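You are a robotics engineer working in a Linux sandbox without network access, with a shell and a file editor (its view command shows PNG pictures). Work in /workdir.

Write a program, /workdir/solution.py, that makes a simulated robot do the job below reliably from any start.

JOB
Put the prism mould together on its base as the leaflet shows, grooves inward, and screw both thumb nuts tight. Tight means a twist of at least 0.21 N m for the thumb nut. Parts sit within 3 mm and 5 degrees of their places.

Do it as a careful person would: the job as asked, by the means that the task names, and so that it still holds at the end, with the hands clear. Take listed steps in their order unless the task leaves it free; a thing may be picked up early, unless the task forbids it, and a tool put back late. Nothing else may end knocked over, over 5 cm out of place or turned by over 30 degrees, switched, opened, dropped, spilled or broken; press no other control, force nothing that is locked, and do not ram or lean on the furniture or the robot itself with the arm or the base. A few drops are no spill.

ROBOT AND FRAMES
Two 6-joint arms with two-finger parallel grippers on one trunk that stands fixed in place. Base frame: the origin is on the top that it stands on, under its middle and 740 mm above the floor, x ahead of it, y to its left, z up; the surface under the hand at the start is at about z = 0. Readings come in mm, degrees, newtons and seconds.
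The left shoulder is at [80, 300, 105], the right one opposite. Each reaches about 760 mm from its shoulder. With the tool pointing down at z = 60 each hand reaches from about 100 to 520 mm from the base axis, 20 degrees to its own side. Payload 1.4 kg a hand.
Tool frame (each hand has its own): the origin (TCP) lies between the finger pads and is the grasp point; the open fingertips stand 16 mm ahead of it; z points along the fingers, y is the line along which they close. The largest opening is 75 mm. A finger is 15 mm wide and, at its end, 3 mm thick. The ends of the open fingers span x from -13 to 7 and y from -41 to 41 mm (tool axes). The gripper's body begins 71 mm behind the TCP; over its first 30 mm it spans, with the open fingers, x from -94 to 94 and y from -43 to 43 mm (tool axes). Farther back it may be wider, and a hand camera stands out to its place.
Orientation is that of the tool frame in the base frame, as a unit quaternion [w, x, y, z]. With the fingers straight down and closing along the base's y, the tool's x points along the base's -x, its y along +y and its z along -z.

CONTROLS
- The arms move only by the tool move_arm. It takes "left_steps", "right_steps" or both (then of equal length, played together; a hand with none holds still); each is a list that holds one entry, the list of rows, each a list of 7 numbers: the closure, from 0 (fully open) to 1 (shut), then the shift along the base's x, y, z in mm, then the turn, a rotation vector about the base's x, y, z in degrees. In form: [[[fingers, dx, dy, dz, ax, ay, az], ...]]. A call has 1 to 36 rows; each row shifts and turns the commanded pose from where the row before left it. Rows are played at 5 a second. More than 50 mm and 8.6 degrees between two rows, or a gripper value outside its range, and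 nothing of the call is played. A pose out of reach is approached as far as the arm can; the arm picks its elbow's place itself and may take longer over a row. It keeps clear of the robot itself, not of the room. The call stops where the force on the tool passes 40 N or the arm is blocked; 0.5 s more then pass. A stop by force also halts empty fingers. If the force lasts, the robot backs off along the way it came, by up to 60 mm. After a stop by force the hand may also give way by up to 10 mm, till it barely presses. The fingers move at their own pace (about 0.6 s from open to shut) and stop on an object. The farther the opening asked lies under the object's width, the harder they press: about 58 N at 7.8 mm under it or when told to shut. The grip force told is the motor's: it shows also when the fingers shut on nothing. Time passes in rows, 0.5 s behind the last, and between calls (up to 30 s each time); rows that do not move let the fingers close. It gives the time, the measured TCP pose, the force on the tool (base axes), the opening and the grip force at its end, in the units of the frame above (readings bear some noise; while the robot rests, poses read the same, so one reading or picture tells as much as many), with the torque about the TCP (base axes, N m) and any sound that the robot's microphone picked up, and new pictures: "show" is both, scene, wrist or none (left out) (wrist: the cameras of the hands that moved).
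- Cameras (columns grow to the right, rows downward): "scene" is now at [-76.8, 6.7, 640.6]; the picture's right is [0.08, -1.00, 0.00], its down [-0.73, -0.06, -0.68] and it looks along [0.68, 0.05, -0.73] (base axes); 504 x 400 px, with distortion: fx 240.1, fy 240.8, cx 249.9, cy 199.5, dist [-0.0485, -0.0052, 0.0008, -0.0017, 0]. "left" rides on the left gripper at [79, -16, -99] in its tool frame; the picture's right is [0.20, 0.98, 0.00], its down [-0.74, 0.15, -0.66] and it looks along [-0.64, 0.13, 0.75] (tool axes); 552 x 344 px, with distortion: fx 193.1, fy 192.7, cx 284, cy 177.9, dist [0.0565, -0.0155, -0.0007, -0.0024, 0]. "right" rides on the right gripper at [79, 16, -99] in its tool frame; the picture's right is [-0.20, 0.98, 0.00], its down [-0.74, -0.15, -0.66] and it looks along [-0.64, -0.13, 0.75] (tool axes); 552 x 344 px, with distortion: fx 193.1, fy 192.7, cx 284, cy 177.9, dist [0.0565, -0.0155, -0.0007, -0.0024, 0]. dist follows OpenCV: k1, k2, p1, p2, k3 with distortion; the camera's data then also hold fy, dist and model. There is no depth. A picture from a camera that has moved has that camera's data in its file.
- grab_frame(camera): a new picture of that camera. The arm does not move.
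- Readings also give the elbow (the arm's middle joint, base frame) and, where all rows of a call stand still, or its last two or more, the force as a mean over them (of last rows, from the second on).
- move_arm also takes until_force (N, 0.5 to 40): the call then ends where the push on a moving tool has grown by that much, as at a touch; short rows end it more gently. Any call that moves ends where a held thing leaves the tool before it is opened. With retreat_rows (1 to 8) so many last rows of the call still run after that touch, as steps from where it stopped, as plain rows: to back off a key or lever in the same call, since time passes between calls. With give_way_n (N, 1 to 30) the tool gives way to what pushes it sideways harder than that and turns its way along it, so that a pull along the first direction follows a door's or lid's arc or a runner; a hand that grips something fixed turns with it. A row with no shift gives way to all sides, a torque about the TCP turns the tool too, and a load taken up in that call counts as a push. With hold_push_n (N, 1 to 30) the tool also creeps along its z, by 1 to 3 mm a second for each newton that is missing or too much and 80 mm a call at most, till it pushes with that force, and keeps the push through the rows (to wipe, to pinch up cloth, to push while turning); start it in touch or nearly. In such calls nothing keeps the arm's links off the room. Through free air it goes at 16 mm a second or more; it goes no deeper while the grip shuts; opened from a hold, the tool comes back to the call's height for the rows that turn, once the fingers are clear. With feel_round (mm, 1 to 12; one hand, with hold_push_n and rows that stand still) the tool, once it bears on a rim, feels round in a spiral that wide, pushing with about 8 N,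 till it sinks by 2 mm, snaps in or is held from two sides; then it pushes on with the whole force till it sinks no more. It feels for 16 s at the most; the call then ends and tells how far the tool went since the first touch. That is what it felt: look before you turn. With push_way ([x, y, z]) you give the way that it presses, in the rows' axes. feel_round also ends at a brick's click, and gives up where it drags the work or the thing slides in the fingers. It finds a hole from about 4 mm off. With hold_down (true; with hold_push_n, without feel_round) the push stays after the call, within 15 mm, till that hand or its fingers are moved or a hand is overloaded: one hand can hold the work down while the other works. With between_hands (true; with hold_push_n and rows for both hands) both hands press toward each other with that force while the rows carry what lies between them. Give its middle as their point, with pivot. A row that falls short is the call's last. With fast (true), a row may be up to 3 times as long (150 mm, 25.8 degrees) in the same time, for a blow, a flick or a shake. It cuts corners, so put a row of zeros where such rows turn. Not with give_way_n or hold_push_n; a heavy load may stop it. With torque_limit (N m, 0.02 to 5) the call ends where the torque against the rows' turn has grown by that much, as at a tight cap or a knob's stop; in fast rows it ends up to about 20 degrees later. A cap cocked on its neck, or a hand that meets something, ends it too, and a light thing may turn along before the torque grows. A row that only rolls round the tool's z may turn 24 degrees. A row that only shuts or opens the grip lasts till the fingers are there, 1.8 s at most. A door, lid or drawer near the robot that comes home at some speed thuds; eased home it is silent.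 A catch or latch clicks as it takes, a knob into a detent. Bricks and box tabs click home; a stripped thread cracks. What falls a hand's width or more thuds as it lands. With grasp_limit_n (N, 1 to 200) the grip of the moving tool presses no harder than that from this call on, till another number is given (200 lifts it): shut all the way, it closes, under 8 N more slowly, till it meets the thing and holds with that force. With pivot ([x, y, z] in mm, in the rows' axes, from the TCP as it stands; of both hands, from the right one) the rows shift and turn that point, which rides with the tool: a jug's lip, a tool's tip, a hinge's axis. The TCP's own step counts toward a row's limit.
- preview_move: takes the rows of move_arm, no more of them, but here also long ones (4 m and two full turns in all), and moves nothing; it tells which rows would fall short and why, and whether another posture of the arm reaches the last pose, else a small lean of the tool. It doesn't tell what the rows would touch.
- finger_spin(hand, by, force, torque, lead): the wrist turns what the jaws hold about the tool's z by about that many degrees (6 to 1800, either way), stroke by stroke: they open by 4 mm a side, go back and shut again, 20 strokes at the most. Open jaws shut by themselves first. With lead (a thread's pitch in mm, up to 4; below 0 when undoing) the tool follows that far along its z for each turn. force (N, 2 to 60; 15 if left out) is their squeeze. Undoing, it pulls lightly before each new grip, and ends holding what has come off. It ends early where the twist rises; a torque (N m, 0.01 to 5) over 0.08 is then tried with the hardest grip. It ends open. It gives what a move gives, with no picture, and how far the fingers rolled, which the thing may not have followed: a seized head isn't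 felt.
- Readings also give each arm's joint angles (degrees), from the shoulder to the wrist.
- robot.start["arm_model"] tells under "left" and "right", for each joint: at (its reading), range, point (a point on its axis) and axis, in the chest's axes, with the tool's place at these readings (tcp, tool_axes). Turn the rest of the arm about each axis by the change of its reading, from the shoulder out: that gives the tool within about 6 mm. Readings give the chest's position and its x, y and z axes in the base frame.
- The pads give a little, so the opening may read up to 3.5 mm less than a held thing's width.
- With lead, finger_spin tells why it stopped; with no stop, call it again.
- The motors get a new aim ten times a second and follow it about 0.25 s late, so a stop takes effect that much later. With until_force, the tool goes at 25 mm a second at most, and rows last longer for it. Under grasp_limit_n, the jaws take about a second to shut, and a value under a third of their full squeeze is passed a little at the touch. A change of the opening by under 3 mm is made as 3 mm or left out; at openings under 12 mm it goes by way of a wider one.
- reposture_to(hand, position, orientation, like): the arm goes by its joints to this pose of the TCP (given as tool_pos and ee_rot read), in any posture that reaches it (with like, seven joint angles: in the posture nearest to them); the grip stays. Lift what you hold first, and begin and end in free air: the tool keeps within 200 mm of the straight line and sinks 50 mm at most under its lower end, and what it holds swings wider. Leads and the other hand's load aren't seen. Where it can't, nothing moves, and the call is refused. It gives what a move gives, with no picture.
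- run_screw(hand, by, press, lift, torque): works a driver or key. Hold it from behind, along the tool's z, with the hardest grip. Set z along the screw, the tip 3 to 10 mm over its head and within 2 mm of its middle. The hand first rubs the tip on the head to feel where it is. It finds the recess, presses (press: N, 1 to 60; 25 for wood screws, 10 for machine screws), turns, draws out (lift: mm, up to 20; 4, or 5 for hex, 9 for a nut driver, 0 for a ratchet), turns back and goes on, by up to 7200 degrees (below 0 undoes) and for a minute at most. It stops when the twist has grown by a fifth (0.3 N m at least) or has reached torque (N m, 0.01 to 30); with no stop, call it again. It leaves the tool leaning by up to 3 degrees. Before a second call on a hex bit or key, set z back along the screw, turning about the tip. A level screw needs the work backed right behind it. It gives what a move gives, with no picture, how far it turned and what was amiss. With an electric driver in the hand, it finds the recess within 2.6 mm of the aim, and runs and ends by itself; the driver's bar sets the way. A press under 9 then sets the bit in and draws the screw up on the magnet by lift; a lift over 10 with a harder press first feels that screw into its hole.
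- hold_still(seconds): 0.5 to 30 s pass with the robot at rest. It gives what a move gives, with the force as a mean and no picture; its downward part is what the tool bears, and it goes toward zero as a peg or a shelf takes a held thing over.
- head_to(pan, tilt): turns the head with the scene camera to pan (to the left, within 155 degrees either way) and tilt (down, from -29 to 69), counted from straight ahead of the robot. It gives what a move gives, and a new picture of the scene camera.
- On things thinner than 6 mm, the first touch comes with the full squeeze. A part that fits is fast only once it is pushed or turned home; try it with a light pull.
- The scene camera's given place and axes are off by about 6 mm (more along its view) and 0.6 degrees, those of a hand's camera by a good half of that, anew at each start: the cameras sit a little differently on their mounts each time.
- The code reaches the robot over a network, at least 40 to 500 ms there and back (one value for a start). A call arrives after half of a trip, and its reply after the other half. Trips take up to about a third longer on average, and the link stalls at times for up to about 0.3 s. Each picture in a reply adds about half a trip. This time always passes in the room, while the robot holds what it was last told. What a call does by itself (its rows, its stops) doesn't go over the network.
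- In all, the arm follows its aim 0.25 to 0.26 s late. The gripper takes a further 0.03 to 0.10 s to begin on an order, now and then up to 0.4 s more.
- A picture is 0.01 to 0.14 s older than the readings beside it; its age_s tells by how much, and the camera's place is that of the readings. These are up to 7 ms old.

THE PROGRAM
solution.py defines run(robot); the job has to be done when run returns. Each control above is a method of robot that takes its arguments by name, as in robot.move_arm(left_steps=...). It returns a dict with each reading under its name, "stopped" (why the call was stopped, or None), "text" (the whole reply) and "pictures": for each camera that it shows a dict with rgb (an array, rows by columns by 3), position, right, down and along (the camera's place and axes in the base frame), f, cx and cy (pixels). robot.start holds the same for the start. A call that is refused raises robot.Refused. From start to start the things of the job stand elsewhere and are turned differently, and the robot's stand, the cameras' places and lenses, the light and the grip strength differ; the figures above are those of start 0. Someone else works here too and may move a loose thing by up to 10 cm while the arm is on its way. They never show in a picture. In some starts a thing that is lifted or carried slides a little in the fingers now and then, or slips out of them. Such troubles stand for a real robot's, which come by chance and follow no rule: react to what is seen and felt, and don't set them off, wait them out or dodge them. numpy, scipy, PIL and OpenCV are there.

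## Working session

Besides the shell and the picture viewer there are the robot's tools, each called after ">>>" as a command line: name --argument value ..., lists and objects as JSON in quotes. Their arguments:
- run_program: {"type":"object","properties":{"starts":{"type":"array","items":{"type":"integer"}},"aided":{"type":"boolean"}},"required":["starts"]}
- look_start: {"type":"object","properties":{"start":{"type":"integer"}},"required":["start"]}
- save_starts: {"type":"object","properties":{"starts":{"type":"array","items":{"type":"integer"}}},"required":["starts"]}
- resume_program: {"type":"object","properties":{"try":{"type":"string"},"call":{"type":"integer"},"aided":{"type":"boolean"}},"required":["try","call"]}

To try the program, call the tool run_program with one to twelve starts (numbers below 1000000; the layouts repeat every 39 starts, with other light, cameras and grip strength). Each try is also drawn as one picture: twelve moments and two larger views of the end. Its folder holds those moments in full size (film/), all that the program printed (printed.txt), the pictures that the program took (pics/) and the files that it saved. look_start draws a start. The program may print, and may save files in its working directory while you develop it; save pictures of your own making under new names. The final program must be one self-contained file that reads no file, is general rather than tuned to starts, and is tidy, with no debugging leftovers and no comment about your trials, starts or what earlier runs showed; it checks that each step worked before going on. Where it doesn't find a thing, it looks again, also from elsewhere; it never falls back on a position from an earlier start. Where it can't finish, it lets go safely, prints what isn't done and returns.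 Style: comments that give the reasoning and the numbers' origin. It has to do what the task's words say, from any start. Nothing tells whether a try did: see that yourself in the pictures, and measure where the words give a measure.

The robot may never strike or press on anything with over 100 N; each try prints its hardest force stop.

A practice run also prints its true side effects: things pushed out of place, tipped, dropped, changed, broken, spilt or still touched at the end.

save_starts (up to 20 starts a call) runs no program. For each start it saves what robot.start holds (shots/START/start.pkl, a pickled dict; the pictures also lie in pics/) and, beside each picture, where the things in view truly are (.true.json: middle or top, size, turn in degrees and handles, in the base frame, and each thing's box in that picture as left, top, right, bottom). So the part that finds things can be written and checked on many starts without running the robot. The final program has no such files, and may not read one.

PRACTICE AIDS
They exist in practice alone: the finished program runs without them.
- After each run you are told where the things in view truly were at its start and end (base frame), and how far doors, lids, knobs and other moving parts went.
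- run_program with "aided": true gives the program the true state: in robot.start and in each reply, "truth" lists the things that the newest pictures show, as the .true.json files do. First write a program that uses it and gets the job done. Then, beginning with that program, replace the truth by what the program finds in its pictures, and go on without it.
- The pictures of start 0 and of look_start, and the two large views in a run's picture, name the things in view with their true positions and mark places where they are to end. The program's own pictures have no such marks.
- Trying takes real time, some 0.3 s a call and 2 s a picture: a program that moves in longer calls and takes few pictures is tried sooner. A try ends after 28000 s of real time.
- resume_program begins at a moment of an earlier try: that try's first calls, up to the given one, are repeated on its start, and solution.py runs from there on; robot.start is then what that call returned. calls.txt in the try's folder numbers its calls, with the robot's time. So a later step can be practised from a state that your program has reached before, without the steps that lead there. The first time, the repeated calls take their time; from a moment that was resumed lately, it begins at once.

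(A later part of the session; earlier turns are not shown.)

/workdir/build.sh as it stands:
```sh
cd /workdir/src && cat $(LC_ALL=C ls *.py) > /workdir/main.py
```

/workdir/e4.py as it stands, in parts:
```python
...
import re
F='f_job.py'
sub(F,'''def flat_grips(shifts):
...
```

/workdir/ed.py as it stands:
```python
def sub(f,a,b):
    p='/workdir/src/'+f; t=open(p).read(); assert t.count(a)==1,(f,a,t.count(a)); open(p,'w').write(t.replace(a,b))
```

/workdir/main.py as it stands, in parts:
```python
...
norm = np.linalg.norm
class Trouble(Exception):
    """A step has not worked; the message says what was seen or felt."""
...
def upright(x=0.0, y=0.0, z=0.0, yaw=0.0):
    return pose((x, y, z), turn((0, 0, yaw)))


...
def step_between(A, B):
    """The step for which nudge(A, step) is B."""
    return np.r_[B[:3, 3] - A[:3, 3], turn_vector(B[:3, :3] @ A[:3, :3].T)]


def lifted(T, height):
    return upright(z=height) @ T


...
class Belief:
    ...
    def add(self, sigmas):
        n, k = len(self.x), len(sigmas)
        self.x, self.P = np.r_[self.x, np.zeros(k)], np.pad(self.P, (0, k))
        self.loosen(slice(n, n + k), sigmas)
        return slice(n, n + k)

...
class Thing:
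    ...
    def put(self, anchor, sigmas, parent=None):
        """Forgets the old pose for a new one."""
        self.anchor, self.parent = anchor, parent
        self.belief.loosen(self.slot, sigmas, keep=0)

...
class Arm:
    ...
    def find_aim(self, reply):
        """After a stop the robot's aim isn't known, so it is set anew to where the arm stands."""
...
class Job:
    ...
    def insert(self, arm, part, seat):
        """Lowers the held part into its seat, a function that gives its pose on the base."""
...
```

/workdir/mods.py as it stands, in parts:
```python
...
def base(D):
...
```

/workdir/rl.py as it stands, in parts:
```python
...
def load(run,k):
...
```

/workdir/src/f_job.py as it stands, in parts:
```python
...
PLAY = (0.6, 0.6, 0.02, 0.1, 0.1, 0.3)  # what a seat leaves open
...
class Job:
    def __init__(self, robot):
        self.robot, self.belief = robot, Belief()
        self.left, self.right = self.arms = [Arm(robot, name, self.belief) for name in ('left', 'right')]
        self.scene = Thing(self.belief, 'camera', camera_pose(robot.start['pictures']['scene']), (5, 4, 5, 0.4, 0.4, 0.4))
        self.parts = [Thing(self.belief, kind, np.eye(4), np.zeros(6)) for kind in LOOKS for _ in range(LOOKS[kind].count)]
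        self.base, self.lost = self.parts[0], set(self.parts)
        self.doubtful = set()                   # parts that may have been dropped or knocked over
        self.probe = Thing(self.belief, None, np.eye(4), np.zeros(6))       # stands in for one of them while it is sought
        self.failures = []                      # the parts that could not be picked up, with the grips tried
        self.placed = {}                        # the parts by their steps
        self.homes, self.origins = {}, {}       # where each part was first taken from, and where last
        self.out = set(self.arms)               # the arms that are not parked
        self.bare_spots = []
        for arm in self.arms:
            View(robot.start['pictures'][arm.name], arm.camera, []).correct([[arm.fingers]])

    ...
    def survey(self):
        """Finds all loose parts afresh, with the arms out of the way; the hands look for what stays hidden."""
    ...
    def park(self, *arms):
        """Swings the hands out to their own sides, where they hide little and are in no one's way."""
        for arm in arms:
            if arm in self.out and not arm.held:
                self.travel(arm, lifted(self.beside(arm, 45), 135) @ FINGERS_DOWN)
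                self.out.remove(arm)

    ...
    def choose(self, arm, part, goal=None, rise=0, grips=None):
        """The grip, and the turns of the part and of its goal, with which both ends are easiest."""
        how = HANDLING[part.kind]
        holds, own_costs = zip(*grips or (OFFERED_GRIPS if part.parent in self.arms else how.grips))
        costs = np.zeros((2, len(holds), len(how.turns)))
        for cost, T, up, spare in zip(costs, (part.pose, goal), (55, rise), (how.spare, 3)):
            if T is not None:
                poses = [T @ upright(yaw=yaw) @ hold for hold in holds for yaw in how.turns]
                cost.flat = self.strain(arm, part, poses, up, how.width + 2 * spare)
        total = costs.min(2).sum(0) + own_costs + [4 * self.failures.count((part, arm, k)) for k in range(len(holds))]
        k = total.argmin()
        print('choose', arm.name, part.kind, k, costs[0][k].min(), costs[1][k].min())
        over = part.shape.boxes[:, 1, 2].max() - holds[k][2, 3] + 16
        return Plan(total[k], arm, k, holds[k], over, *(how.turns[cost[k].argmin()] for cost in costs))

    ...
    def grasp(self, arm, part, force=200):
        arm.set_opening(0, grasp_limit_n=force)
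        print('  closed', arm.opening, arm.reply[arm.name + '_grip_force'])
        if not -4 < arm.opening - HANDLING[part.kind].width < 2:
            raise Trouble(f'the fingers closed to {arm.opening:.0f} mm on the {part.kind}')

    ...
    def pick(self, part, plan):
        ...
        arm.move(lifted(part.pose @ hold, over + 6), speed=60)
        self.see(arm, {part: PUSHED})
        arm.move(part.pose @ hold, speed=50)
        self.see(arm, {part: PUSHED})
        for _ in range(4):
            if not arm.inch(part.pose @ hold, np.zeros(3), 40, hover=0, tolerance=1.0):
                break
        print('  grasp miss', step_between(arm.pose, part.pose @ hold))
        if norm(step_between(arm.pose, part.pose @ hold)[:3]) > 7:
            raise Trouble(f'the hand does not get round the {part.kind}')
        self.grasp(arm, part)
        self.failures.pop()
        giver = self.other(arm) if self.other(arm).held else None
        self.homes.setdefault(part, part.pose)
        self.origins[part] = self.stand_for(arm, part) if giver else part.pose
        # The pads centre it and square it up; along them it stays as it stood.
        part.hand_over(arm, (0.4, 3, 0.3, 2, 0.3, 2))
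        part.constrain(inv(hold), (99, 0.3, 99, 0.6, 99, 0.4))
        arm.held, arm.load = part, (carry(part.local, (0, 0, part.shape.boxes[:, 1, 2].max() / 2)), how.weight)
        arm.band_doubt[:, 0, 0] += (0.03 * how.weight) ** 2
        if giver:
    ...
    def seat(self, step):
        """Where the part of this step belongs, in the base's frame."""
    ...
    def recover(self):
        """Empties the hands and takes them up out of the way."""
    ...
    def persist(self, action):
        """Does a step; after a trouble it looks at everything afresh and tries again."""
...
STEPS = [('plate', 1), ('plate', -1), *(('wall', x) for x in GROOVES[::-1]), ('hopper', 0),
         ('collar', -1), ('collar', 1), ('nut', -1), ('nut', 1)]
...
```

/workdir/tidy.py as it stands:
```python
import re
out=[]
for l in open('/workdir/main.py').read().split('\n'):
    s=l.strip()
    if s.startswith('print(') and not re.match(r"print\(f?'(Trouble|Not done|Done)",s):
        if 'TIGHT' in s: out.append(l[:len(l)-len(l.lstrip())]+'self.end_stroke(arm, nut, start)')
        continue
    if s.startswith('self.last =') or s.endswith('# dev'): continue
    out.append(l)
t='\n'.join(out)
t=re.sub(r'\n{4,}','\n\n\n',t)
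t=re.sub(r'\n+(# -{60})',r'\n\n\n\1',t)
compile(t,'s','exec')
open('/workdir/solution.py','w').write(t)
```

View /workdir/v/carry.png

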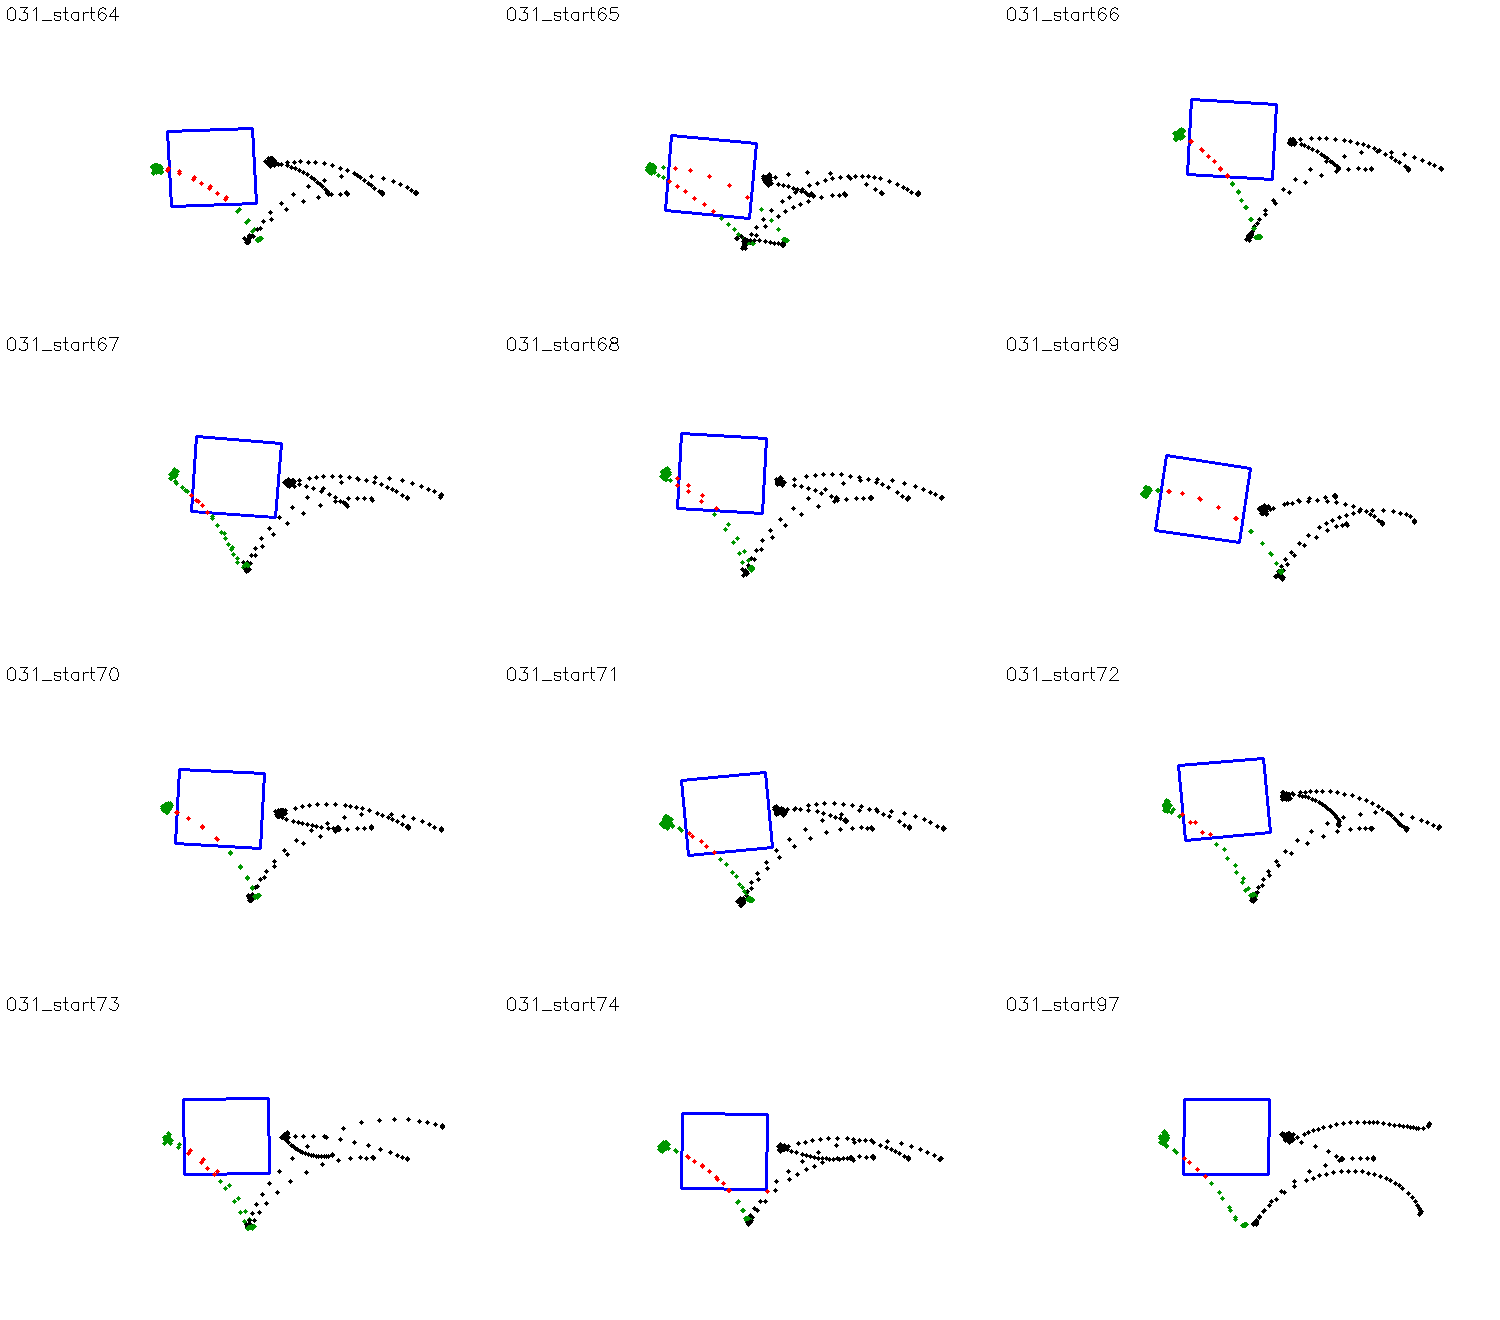

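```bash
cd /workdir; cp -r src old/src_final2; python - <<'E'
from ed import sub
sub('f_job.py',"""        self.placed = {}                        # the parts by their steps
""","""        self.snags = []                         # the tool poses at which the fingers did not get hold of a part
        self.placed = {}                        # the parts by their steps
""")
sub('f_job.py',"""        total = costs.min(2).sum(0) + own_costs""","""        # Where the fingers have failed, one may have come down on a tray's rim, so another line of closing is preferred.
        lines = np.array([[(part.pose @ upright(yaw=yaw) @ hold)[:3, 1] for yaw in how.turns] for hold in holds])
        alike = sum((lines @ T[:3, 1]) ** 4 for T in self.snags if norm((T - part.pose)[:2, 3]) < 40)
        costs[0] += 10 * (alike - np.min(alike))
        total = costs.min(2).sum(0) + own_costs""")
sub('f_job.py',"""        if norm(step_between(arm.pose, part.pose @ hold)[:3]) > 7:
            raise Trouble(f'the hand does not get round the {part.kind}')
        self.grasp(arm, part)
        self.failures.pop()
""","""        self.snags.append(arm.pose)
        if norm(step_between(arm.pose, part.pose @ hold)[:3]) > 7:
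            raise Trouble(f'the hand does not get round the {part.kind}')
        self.grasp(arm, part)
        del self.failures[-1], self.snags[-1]
""")
E
sh build.sh
python - <<'E'
import json
for t in json.load(open('/workdir/shots/175/pics/000_scene.true.json'))['things']: print({k:v for k,v in t.items() if k!='box'})
E
cat > rim175.py <<'E'
import devrun,pickle,json
from devrun import *
def go(robot):
    now=robot.start; st=pickle.load(open('/workdir/shots/175/start.pkl','rb'))
    class R:
        start=st; Refused=robot.Refused
        def __getattr__(s,k): return getattr(robot,k)
    def body(job):
        r=job.robot.hold_still(seconds=0.5)
        for arm in job.arms: arm.find_aim(r)
        job.out=set()
        job.base.put(upright(*BASE),(8,8,0.02,0.01,0.01,3)); job.lost.discard(job.base)
        for step in STEPS[:-1]:
            p=[p for p in job.parts if p.kind==step[0] and p in job.lost][0]; job.lost.discard(p)
            T=job.seat(step)
            if step[0]=='nut': T=lifted(T,-7.3)
            p.put(T,PLAY,job.base); job.placed[step]=p
        nut,=job.lost; nut.put(upright(190,-320),(4,4,0,0,0,0)); job.doubtful.add(nut)
        job.survey()
        job.persist(partial(job.place,STEPS[-1])); job.persist(partial(job.run_down,1)); job.persist(job.tighten_both)
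        job.recover(); job.park(*job.arms)
    devrun.go(R(),body)
E
```

```text
{'name': 'prism mould base', 'centre': [324.0, 52.0, 51.0], 'size': [270.0, 215.0, 102.0], 'yaw': -90.0, 'tilt': 0, 'foot_top_z': [0.0, 102.0]}
{'name': 'mould wall', 'centre': [290.0, 326.0, 24.0], 'size': [167.0, 10.0, 40.0], 'yaw': -90.0, 'tilt': 0, 'foot_top_z': [4.0, 44.0]}
{'name': 'mould wall', 'centre': [340.0, 334.0, 24.0], 'size': [167.0, 10.0, 40.0], 'yaw': -90.0, 'tilt': 0, 'foot_top_z': [4.0, 44.0]}
{'name': 'mould wall', 'centre': [390.0, 326.0, 24.0], 'size': [167.0, 10.0, 40.0], 'yaw': -90.0, 'tilt': 0, 'foot_top_z': [4.0, 44.0]}
{'name': 'mould wall', 'centre': [448.0, 301.0, 24.0], 'size': [167.0, 10.0, 40.0], 'yaw': -86.0, 'tilt': 0, 'foot_top_z': [4.0, 44.0]}
{'name': 'grooved end plate', 'centre': [240.0, 330.0, 24.0], 'size': [12.0, 190.0, 40.0], 'yaw': 0.0, 'tilt': 0, 'foot_top_z': [4.0, 44.0]}
{'name': 'grooved end plate', 'centre': [238.0, -280.0, 24.0], 'size': [12.0, 190.0, 40.0], 'yaw': 0.0, 'tilt': 0, 'foot_top_z': [4.0, 44.0]}
{'name': 'filling hopper', 'centre': [398.0, -280.0, 18.0], 'size': [264.0, 150.0, 28.0], 'yaw': -90.0, 'tilt': 0, 'foot_top_z': [4.0, 32.0]}
{'name': 'spacer collar', 'centre': [283.0, -180.0, 16.0], 'size': [22.0, 22.0, 24.0], 'yaw': -90.0, 'tilt': 0, 'foot_top_z': [4.0, 28.0]}
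{'name': 'spacer collar', 'centre': [283.0, -245.0, 16.0], 'size': [22.0, 22.0, 24.0], 'yaw': -90.0, 'tilt': 0, 'foot_top_z': [4.0, 28.0]}
{'name': 'thumb nut', 'centre': [283.0, -380.0, 12.0], 'size': [28.0, 28.0, 16.0], 'yaw': -90.0, 'tilt': 0, 'foot_top_z': [4.0, 20.0]}
{'name': 'wall tray', 'centre': [345.0, 330.0, 6.0], 'size': [240.0, 280.0, 12.0], 'yaw': -90.0, 'tilt': 0, 'foot_top_z': [0.0, 12.0]}
{'name': 'hopper tray', 'centre': [345.0, -280.0, 6.0], 'size': [300.0, 280.0, 12.0], 'yaw': -90.0, 'tilt': 0, 'foot_top_z': [0.0, 12.0]}
{'name': 'prism mould leaflet', 'centre': [603.0, 81.0, 133.0], 'size': [420.0, 193.0, 265.0], 'yaw': -91.0, 'tilt': 0, 'foot_top_z': [0.0, 265.0]}
```

```bash
cd /workdir; echo "BASE=(324,52,0,0)" >> rim175.py; cat > solution.py <<'E'
import sys; sys.path.insert(0,'/workdir')
import rim175
def run(robot): rim175.go(robot)
E
```

```text
(no output)
```

>>> resume_program --try "039_start175" --call 451

```text
start 175: the program ran to its end; ended at 2192 s after 410 calls; force stops 0; side effects: none; picture: runs/041_start175/film.png
truly, at the start (base frame, mm): prism mould base middle [324.0, 52.0, 51.0], turned -90.0 degrees; mould wall middle [290.0, 326.0, 24.0], turned -90.0 degrees; mould wall middle [340.0, 334.0, 24.0], turned -90.0 degrees; mould wall middle [390.0, 326.0, 24.0], turned -90.0 degrees; mould wall middle [448.0, 301.0, 24.0], turned -86.0 degrees; grooved end plate middle [240.0, 330.0, 24.0], turned 0.0 degrees; grooved end plate middle [238.0, -280.0, 24.0], turned 0.0 degrees; filling hopper middle [398.0, -280.0, 18.0], turned -90.0 degrees; spacer collar middle [283.0, -180.0, 16.0], turned -90.0 degrees; spacer collar middle [283.0, -245.0, 16.0], turned -90.0 degrees; thumb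 nut middle [283.0, -380.0, 12.0], turned -90.0 degrees; wall tray middle [345.0, 330.0, 6.0], turned -90.0 degrees; hopper tray middle [345.0, -280.0, 6.0], turned -90.0 degrees; prism mould leaflet middle [603.0, 81.0, 133.0], turned -91.0 degrees
truly, at the end (base frame, mm): prism mould base middle [324.0, 52.0, 51.0], turned -90.0 degrees; mould wall middle [299.0, 53.0, 30.0], turned 90.0 degrees; mould wall middle [249.0, 53.0, 30.0], turned 90.0 degrees; mould wall middle [348.0, 52.0, 30.0], turned 90.0 degrees; mould wall middle [399.0, 52.0, 30.0], turned -91.0 degrees; grooved end plate middle [324.0, 138.0, 30.0], turned 90.0 degrees; grooved end plate middle [323.0, -34.0, 30.0], turned -90.0 degrees; filling hopper middle [324.0, 52.0, 64.0], turned -91.0 degrees; spacer collar middle [322.0, -66.0, 70.0], turned -63.0 degrees; spacer collar middle [325.0, 170.0, 70.0], turned 47.0 degrees; thumb nut middle [325.0, 170.0, 90.0], turned -15.0 degrees; thumb nut middle [323.0, -66.0, 90.0], turned 63.0 degrees; wall tray middle [345.0, 330.0, 6.0], turned -90.0 degrees; hopper tray middle [346.0, -279.0, 6.0], turned -90.0 degrees; delivery note middle [440.0, -765.0, 122.0], its own corners [[327.0, -704.0, 122.0], [345.0, -851.0, 122.0], [553.0, -826.0, 122.0], [535.0, -679.0, 122.0]], 100% lying open; chest of test sheets this tuesday drawer middle [375.0, -766.0, -101.0], slid to 0.0 (shut 0.0, open 260.0)
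truly, parts that move: chest of test sheets this monday drawer slides from 0 (shut) to 260 (open) mm: 0 at the start, 0 to 0 on the way, 0 at the end; chest of test sheets this tuesday drawer slides from 0 (shut) to 260 (open) mm: 0 at the start, 0 to 0 on the way, 0 at the end
c23 Trouble: the hand does not get round the nut
c44 Trouble: the hand does not get round the nut
```

```bash
cd /workdir; cat solution.py | head; grep -n "choose\|Trouble\|grasp miss\|set down\|hunt\|found\|closed\|STEP\|TIGHT" runs/041_start175/dev.txt | cut -c1-170 | head -90
```

```text
import sys; sys.path.insert(0,'/workdir')
import rim175
def run(robot): rim175.go(robot)
1:found base [329.89  47.49  -0.  ] -0.3 tilt [0. 0.]
2:found nut [ 190.59 -330.32    0.  ] -0.0 tilt [ 0. -0.]
6:hunt nut 20.9 None
8:STEP ('nut', 1)
9:choose left nut 0 1093.0095198390977 0.8132550067506537
10:choose right nut 0 2.8499917885717467 1093.0330711182933
12:choose left nut 4 350.56272485397506 3.532966216989567
13:choose right nut 0 2.849991788571728 0.034131438837325966
19:  grasp miss [ 7.11 -3.42 -2.67  0.11 -1.51 -0.2 ]
20:Trouble: the hand does not get round the nut
21:found base [331.68  48.95   0.  ] -0.2 tilt [-0. -0.]
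22:found nut [ 193.13 -329.34    0.01] -0.3 tilt [-0. -0.]
26:hunt nut 20.9 None
27:STEP ('nut', 1)
28:choose left nut 0 1093.5671186787831 0.8567121148452502
29:choose right nut 0 3.6769304498885482 1093.034086466366
31:choose left nut 4 356.272336078206 3.5278308890705152
32:choose right nut 3 0.2950949714170078 0.2470714945071502
36:  grasp miss [ 3.21 -1.3  -6.29 -0.48 -1.27 -0.32]
37:Trouble: the hand does not get round the nut
38:found base [331.31  48.57   0.  ] -0.2 tilt [-0. -0.]
39:found nut [ 192.59 -329.68    0.01] -0.3 tilt [-0. -0.]
43:hunt nut 22.0 upturned nut
44:found upturned nut [ 192.37 -331.2     5.83] 0.7 tilt [-0.82 -1.07]
46:hunt nut 27.9 None
47:STEP ('nut', 1)
48:choose left upturned nut 0 123.00780669018141 0.0
49:choose right upturned nut 1 2.479341962419122 0.0
53:  grasp miss [ 1.57  1.01 -2.29  0.2  -0.75  0.16]
54:  closed 24.8 51.0
59:  set down [  0. -76.   0.]
64:hunt nut 0 None
66:hunt nut 18.0 fallen nut
67:found fallen nut [155.19  11.48  -4.21] 72.0 tilt [ 1.6  -0.19]
69:hunt nut 14.2 None
70:choose left fallen nut 0 0.3997004179612212 0.0
71:choose right fallen nut 4 0.039699543550380266 0.0
76:  grasp miss [-0.03 -0.27  0.98 -0.32 -0.13 -0.18]
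77:  closed 25.4 51.0
81:  set down [ -0. -62.  -0.]
86:hunt nut 13.3 nut
87:found nut [138.7  -10.89  -0.92] 0.2 tilt [ 0.85 -0.33]
89:hunt nut 20.8 None
90:choose left nut 0 0.02977709782024998 1.0339353529402748
91:choose right nut 0 0.0265154796985289 1093.0282931425204
95:  grasp miss [ 0.05  0.42 -0.98  0.22  0.18 -0.3 ]
96:  closed 25.0 51.0
117:  closed 25.6 20.4
121:  closed 26.3 20.0
125:  closed 25.7 18.1
129:  closed 26.5 20.1
133:  closed 26.5 20.3
137:  closed 26.5 19.7
141:  closed 26.5 19.4
145:  closed 26.5 19.5
154:  closed 25.2 50.6
217:TIGHT left 217.94153224881367
220:  closed 26.3 51.2
290:TIGHT left 200.7061835292727
294:  closed 25.2 50.7
351:TIGHT right 152.37683117460728
355:  closed 25.9 51.2
357:TIGHT left 1.0005511190602476
```

View /workdir/runs/041_start175/film.png

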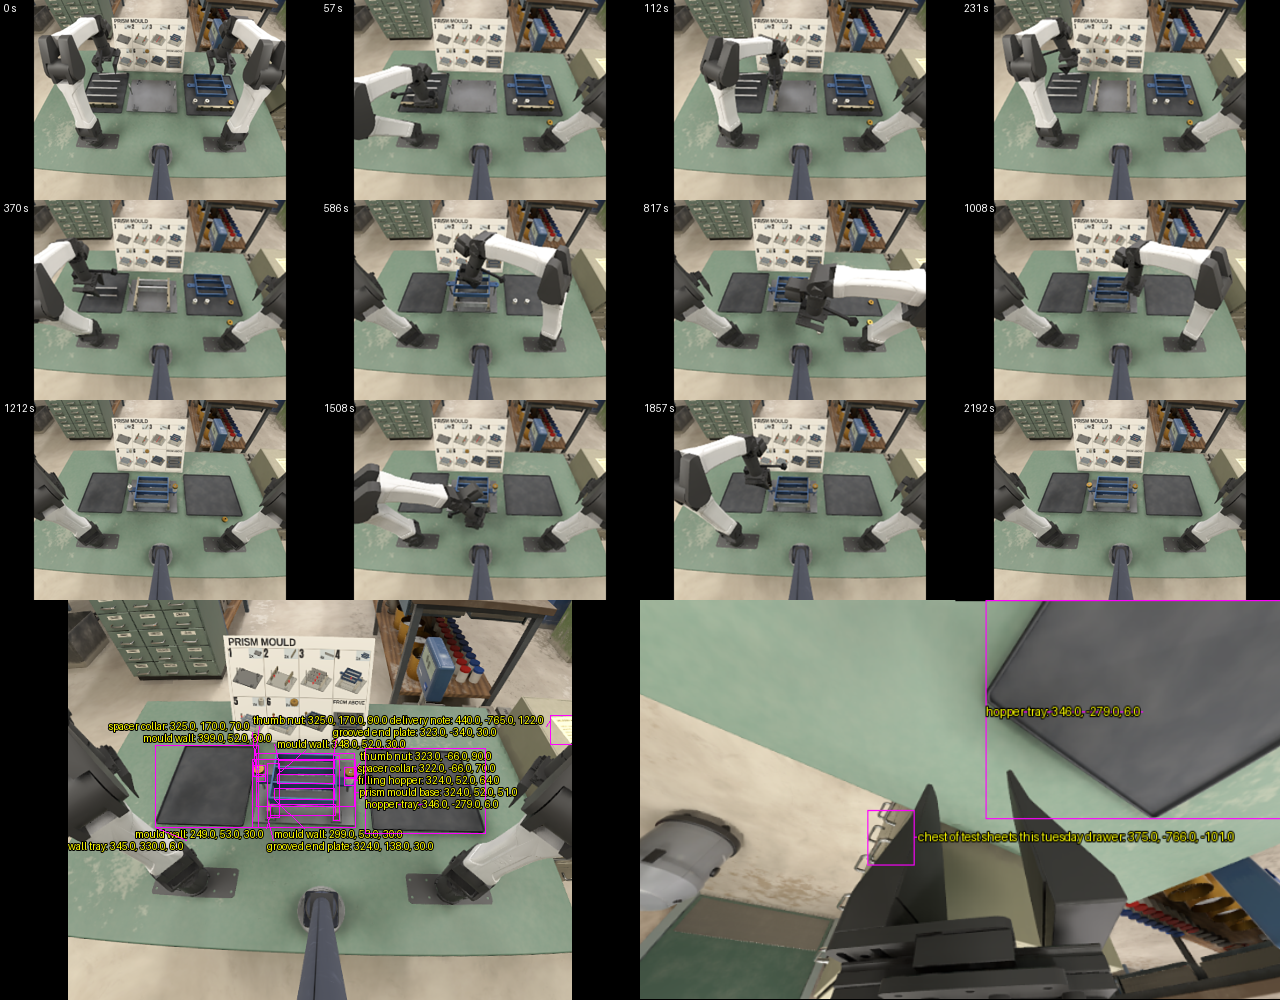

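```bash
cd /workdir; sh build.sh; python tidy.py; cp solution.py old/solution_final3a.py; diff old/solution_final2.py solution.py; ls runs/*/looks/hunt*.pkl | wc -l; grep -h "HUNT" runs/02[5-8]*/dev.txt | head -3 | cut -c1-200; grep -n "def merit" -A14 src/c_vision.py; grep -n "def best_fit" -A22 src/c_vision.py; grep -n "class View" -A22 src/c_vision.py
```

```text
1269a1270
>         self.snags = []                         # the tool poses at which the fingers did not get hold of a part
1503a1505,1508
>         # Where the fingers have failed, one may have come down on a tray's rim, so another line of closing is preferred.
>         lines = np.array([[(part.pose @ upright(yaw=yaw) @ hold)[:3, 1] for yaw in how.turns] for hold in holds])
>         alike = sum((lines @ T[:3, 1]) ** 4 for T in self.snags if norm((T - part.pose)[:2, 3]) < 40)
>         costs[0] += 10 * (alike - np.min(alike))
1548a1554
>         self.snags.append(arm.pose)
1552c1558
<         self.failures.pop()
---
>         del self.failures[-1], self.snags[-1]
289
   HUNT 1 True [([233.0, -162.0, 14.0], -117.0, 90), ([283.0, -245.0, 16.0], -90.0, 0)]
   HUNT 1 True [([289.0, -164.0, 14.0], -121.0, 90), ([283.0, -195.0, 16.0], -90.0, 0)]
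   HUNT 2 True [([308.0, -255.0, 12.0], -98.0, 180), ([283.0, -330.0, 12.0], -90.0, 0)]
149:def merit(fit, least=0.72):
150-    """How well a fit shows that the thing is there at all. A search can match up to 70 % of the edges by chance."""
151-    surplus = (fit.trust - 0.5).sum()
152-    return surplus if len(fit.trust) >= 25 and (fit.trust.mean() > least or surplus > 50) else 0.0
153-
154-
155-class View:
156-    """One picture, with the camera that took it and the things that may be in it."""
157-
158-    def __init__(self, picture, camera, things):
159-        self.camera, self.things, self.belief = camera, things, camera.belief
160-        self.focal = np.array([picture['f'], picture['fy']])
161-        self.centre = np.array([picture['cx'], picture['cy']]) - 0.5    # pixel centres are integers here
162-        self.dist = picture['dist']
163-        self.rgb = picture['rgb']
312:    def best_fit(self, group):
313-        starts, doubt = self.guesses(group, 5)
314-        reaches = (8, 5, 3, 2) if doubt > 12 else (5, 3, 2) if doubt > 1.2 else (3, 2)
315-        best = max((self.fit(group, x, reaches) for x in starts), key=lambda fit: fit.score)
316-        while doubt > 1.2:      # edges that were out of reach at first may be caught from there
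317-            again = self.fit(group, best.x, reaches)
318-            if again.score < best.score + 2:
319-                break
320-            best = again
321-        return best
322-
323-    def face(self, thing):
324-        """Turns a thing end for end if it fits the picture better that way; gives whether it did."""
325-        anchor = thing.anchor
326-        score = self.best_fit([thing]).score
327-        thing.anchor = anchor @ upright(yaw=180)
328-        other = self.best_fit([thing]).score
329-        print('      face', round(score, 1), round(other, 1))
330-        if other <= score:
331-            thing.anchor = anchor
332-        return other > score
333-
334-    def correct(self, groups, jolts=()):
155:class View:
156-    """One picture, with the camera that took it and the things that may be in it."""
157-
158-    def __init__(self, picture, camera, things):
159-        self.camera, self.things, self.belief = camera, things, camera.belief
160-        self.focal = np.array([picture['f'], picture['fy']])
161-        self.centre = np.array([picture['cx'], picture['cy']]) - 0.5    # pixel centres are integers here
162-        self.dist = picture['dist']
163-        self.rgb = picture['rgb']
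164-        self.channels = channels_of(self.rgb)
165-        self.blocked = np.zeros(self.rgb.shape[:2], np.uint8)
166-        self.maps = EdgeMaps(self.channels, self.blocked)
167-
168-    def project(self, points):
169-        """Pixels of points in camera axes; those far outside the lens model land off the picture."""
170-        x, y = np.moveaxis((points[..., :2] / np.maximum(points[..., 2:], 1e-3)).clip(-20, 20), -1, 0)
171-        k1, k2, p1, p2, _ = self.dist
172-        r = np.minimum(x * x + y * y, 3.6)
173-        gain = 1 + r * (k1 + r * k2)
174-        u, v = x * gain + 2 * p1 * x * y + p2 * (r + 2 * x * x), y * gain + p1 * (r + 2 * y * y) + 2 * p2 * x * y
175-        return np.stack([u, v], -1) * self.focal + self.centre
176-
177-    def block(self, points, margin):
```

```bash
cd /workdir; grep -H "^hunt nut" -A3 runs/0[23]*/dev.txt runs/041*/dev.txt | grep "hunt nut\|HUNT" | cut -c1-230 | head -80
```

```text
runs/026_start14/dev.txt:hunt nut 12.7 upturned nut
runs/026_start14/dev.txt-   HUNT 2 True [([308.0, -255.0, 12.0], -98.0, 180), ([283.0, -330.0, 12.0], -90.0, 0)]
runs/026_start14/dev.txt:hunt nut 15.2 upturned nut
runs/026_start14/dev.txt-   HUNT 3 True [([308.0, -255.0, 12.0], -98.0, 180), ([283.0, -330.0, 12.0], -90.0, 0)]
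runs/026_start14/dev.txt:hunt nut 17.0 upturned nut
runs/026_start14/dev.txt-   HUNT 5 True [([308.0, -255.0, 12.0], -98.0, 180), ([282.0, -330.0, 12.0], -90.0, 0)]
runs/026_start18/dev.txt:hunt nut 0 None
runs/026_start18/dev.txt-   HUNT 3 False [([216.0, -196.0, 17.0], 91.0, 90), ([283.0, -380.0, 12.0], -90.0, 0)]
runs/026_start18/dev.txt:hunt nut 17.2 fallen nut
runs/026_start18/dev.txt-   HUNT 4 True [([216.0, -196.0, 17.0], 91.0, 90), ([283.0, -380.0, 12.0], -90.0, 0)]
runs/026_start18/dev.txt:hunt nut 10.4 fallen nut
runs/026_start18/dev.txt-   HUNT 6 True [([216.0, -196.0, 17.0], 91.0, 90), ([281.0, -378.0, 12.0], -97.0, 0)]
runs/027_start33/dev.txt:hunt nut 0 None
runs/027_start33/dev.txt-   HUNT 8 False [([340.0, -114.0, 13.0], 137.0, 90), ([283.0, -380.0, 12.0], -90.0, 0)]
runs/027_start33/dev.txt:hunt nut 18.9 fallen nut
runs/027_start33/dev.txt-   HUNT 9 True [([340.0, -114.0, 13.0], 137.0, 90), ([283.0, -380.0, 12.0], -90.0, 0)]
runs/027_start33/dev.txt:hunt nut 21.2 fallen nut
runs/027_start33/dev.txt-   HUNT 10 True [([340.0, -114.0, 13.0], 137.0, 90), ([283.0, -380.0, 12.0], -90.0, 0)]
runs/027_start33/dev.txt:hunt nut 14.7 fallen nut
runs/027_start33/dev.txt-   HUNT 11 True [([340.0, -114.0, 13.0], 137.0, 90), ([283.0, -380.0, 12.0], -90.0, 0)]
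runs/028_start36/dev.txt:hunt nut 13.1 fallen nut
runs/028_start36/dev.txt-   HUNT 7 True [([298.0, -339.0, 17.0], -163.0, 90), ([283.0, -380.0, 12.0], -90.0, 0)]
runs/028_start36/dev.txt:hunt nut 21.4 None
runs/028_start36/dev.txt-   HUNT 8 True [([298.0, -339.0, 17.0], -163.0, 90), ([283.0, -380.0, 12.0], -90.0, 0)]
runs/028_start58/dev.txt:hunt nut 24.2 None
runs/028_start58/dev.txt-   HUNT 1 True [([167.0, -347.0, 8.0], 5.0, 0), ([323.0, -66.0, 91.0], -134.0, 0)]
runs/028_start58/dev.txt:hunt nut 24.3 None
runs/028_start58/dev.txt-   HUNT 2 True [([167.0, -347.0, 8.0], 5.0, 0), ([323.0, -66.0, 91.0], -134.0, 0)]
runs/028_start58/dev.txt:hunt nut 24.6 None
runs/028_start58/dev.txt-   HUNT 3 True [([167.0, -347.0, 8.0], 5.0, 0), ([323.0, -66.0, 91.0], -134.0, 0)]
runs/028_start58/dev.txt:hunt nut 24.1 None
runs/028_start58/dev.txt-   HUNT 4 True [([167.0, -347.0, 8.0], 5.0, 0), ([323.0, -66.0, 91.0], -134.0, 0)]
runs/028_start58/dev.txt:hunt nut 24.9 None
runs/028_start58/dev.txt-   HUNT 5 True [([167.0, -347.0, 8.0], 5.0, 0), ([323.0, -66.0, 91.0], -134.0, 0)]
runs/028_start58/dev.txt:hunt nut 24.3 None
runs/028_start58/dev.txt-   HUNT 6 True [([167.0, -347.0, 8.0], 5.0, 0), ([323.0, -66.0, 91.0], -134.0, 0)]
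runs/028_start58/dev.txt:hunt nut 24.5 None
runs/028_start58/dev.txt-   HUNT 7 True [([167.0, -347.0, 8.0], 5.0, 0), ([323.0, -66.0, 91.0], -134.0, 0)]
runs/028_start62/dev.txt:hunt nut 17.8 None
runs/028_start62/dev.txt-   HUNT 2 True [([337.0, -64.0, 91.0], 37.0, 0), ([147.0, -7.0, 8.0], 29.0, 0)]
runs/031_start65/dev.txt:hunt nut 12.8 nut
runs/031_start65/dev.txt:hunt nut 14.4 None
runs/031_start65/dev.txt:hunt nut 12.7 nut
runs/031_start65/dev.txt:hunt nut 16.2 None
runs/031_start73/dev.txt:hunt nut 21.4 None
runs/031_start97/dev.txt:hunt nut 14.4 None
runs/031_start97/dev.txt:hunt nut 23.7 None
runs/033_start84/dev.txt:hunt nut 13.1 None
runs/041_start175/dev.txt:hunt nut 20.9 None
runs/041_start175/dev.txt:hunt nut 20.9 None
runs/041_start175/dev.txt:hunt nut 22.0 upturned nut
runs/041_start175/dev.txt:hunt nut 27.9 None
runs/041_start175/dev.txt:hunt nut 0 None
runs/041_start175/dev.txt:hunt nut 18.0 fallen nut
runs/041_start175/dev.txt:hunt nut 14.2 None
runs/041_start175/dev.txt:hunt nut 13.3 nut
runs/041_start175/dev.txt:hunt nut 20.8 None
```

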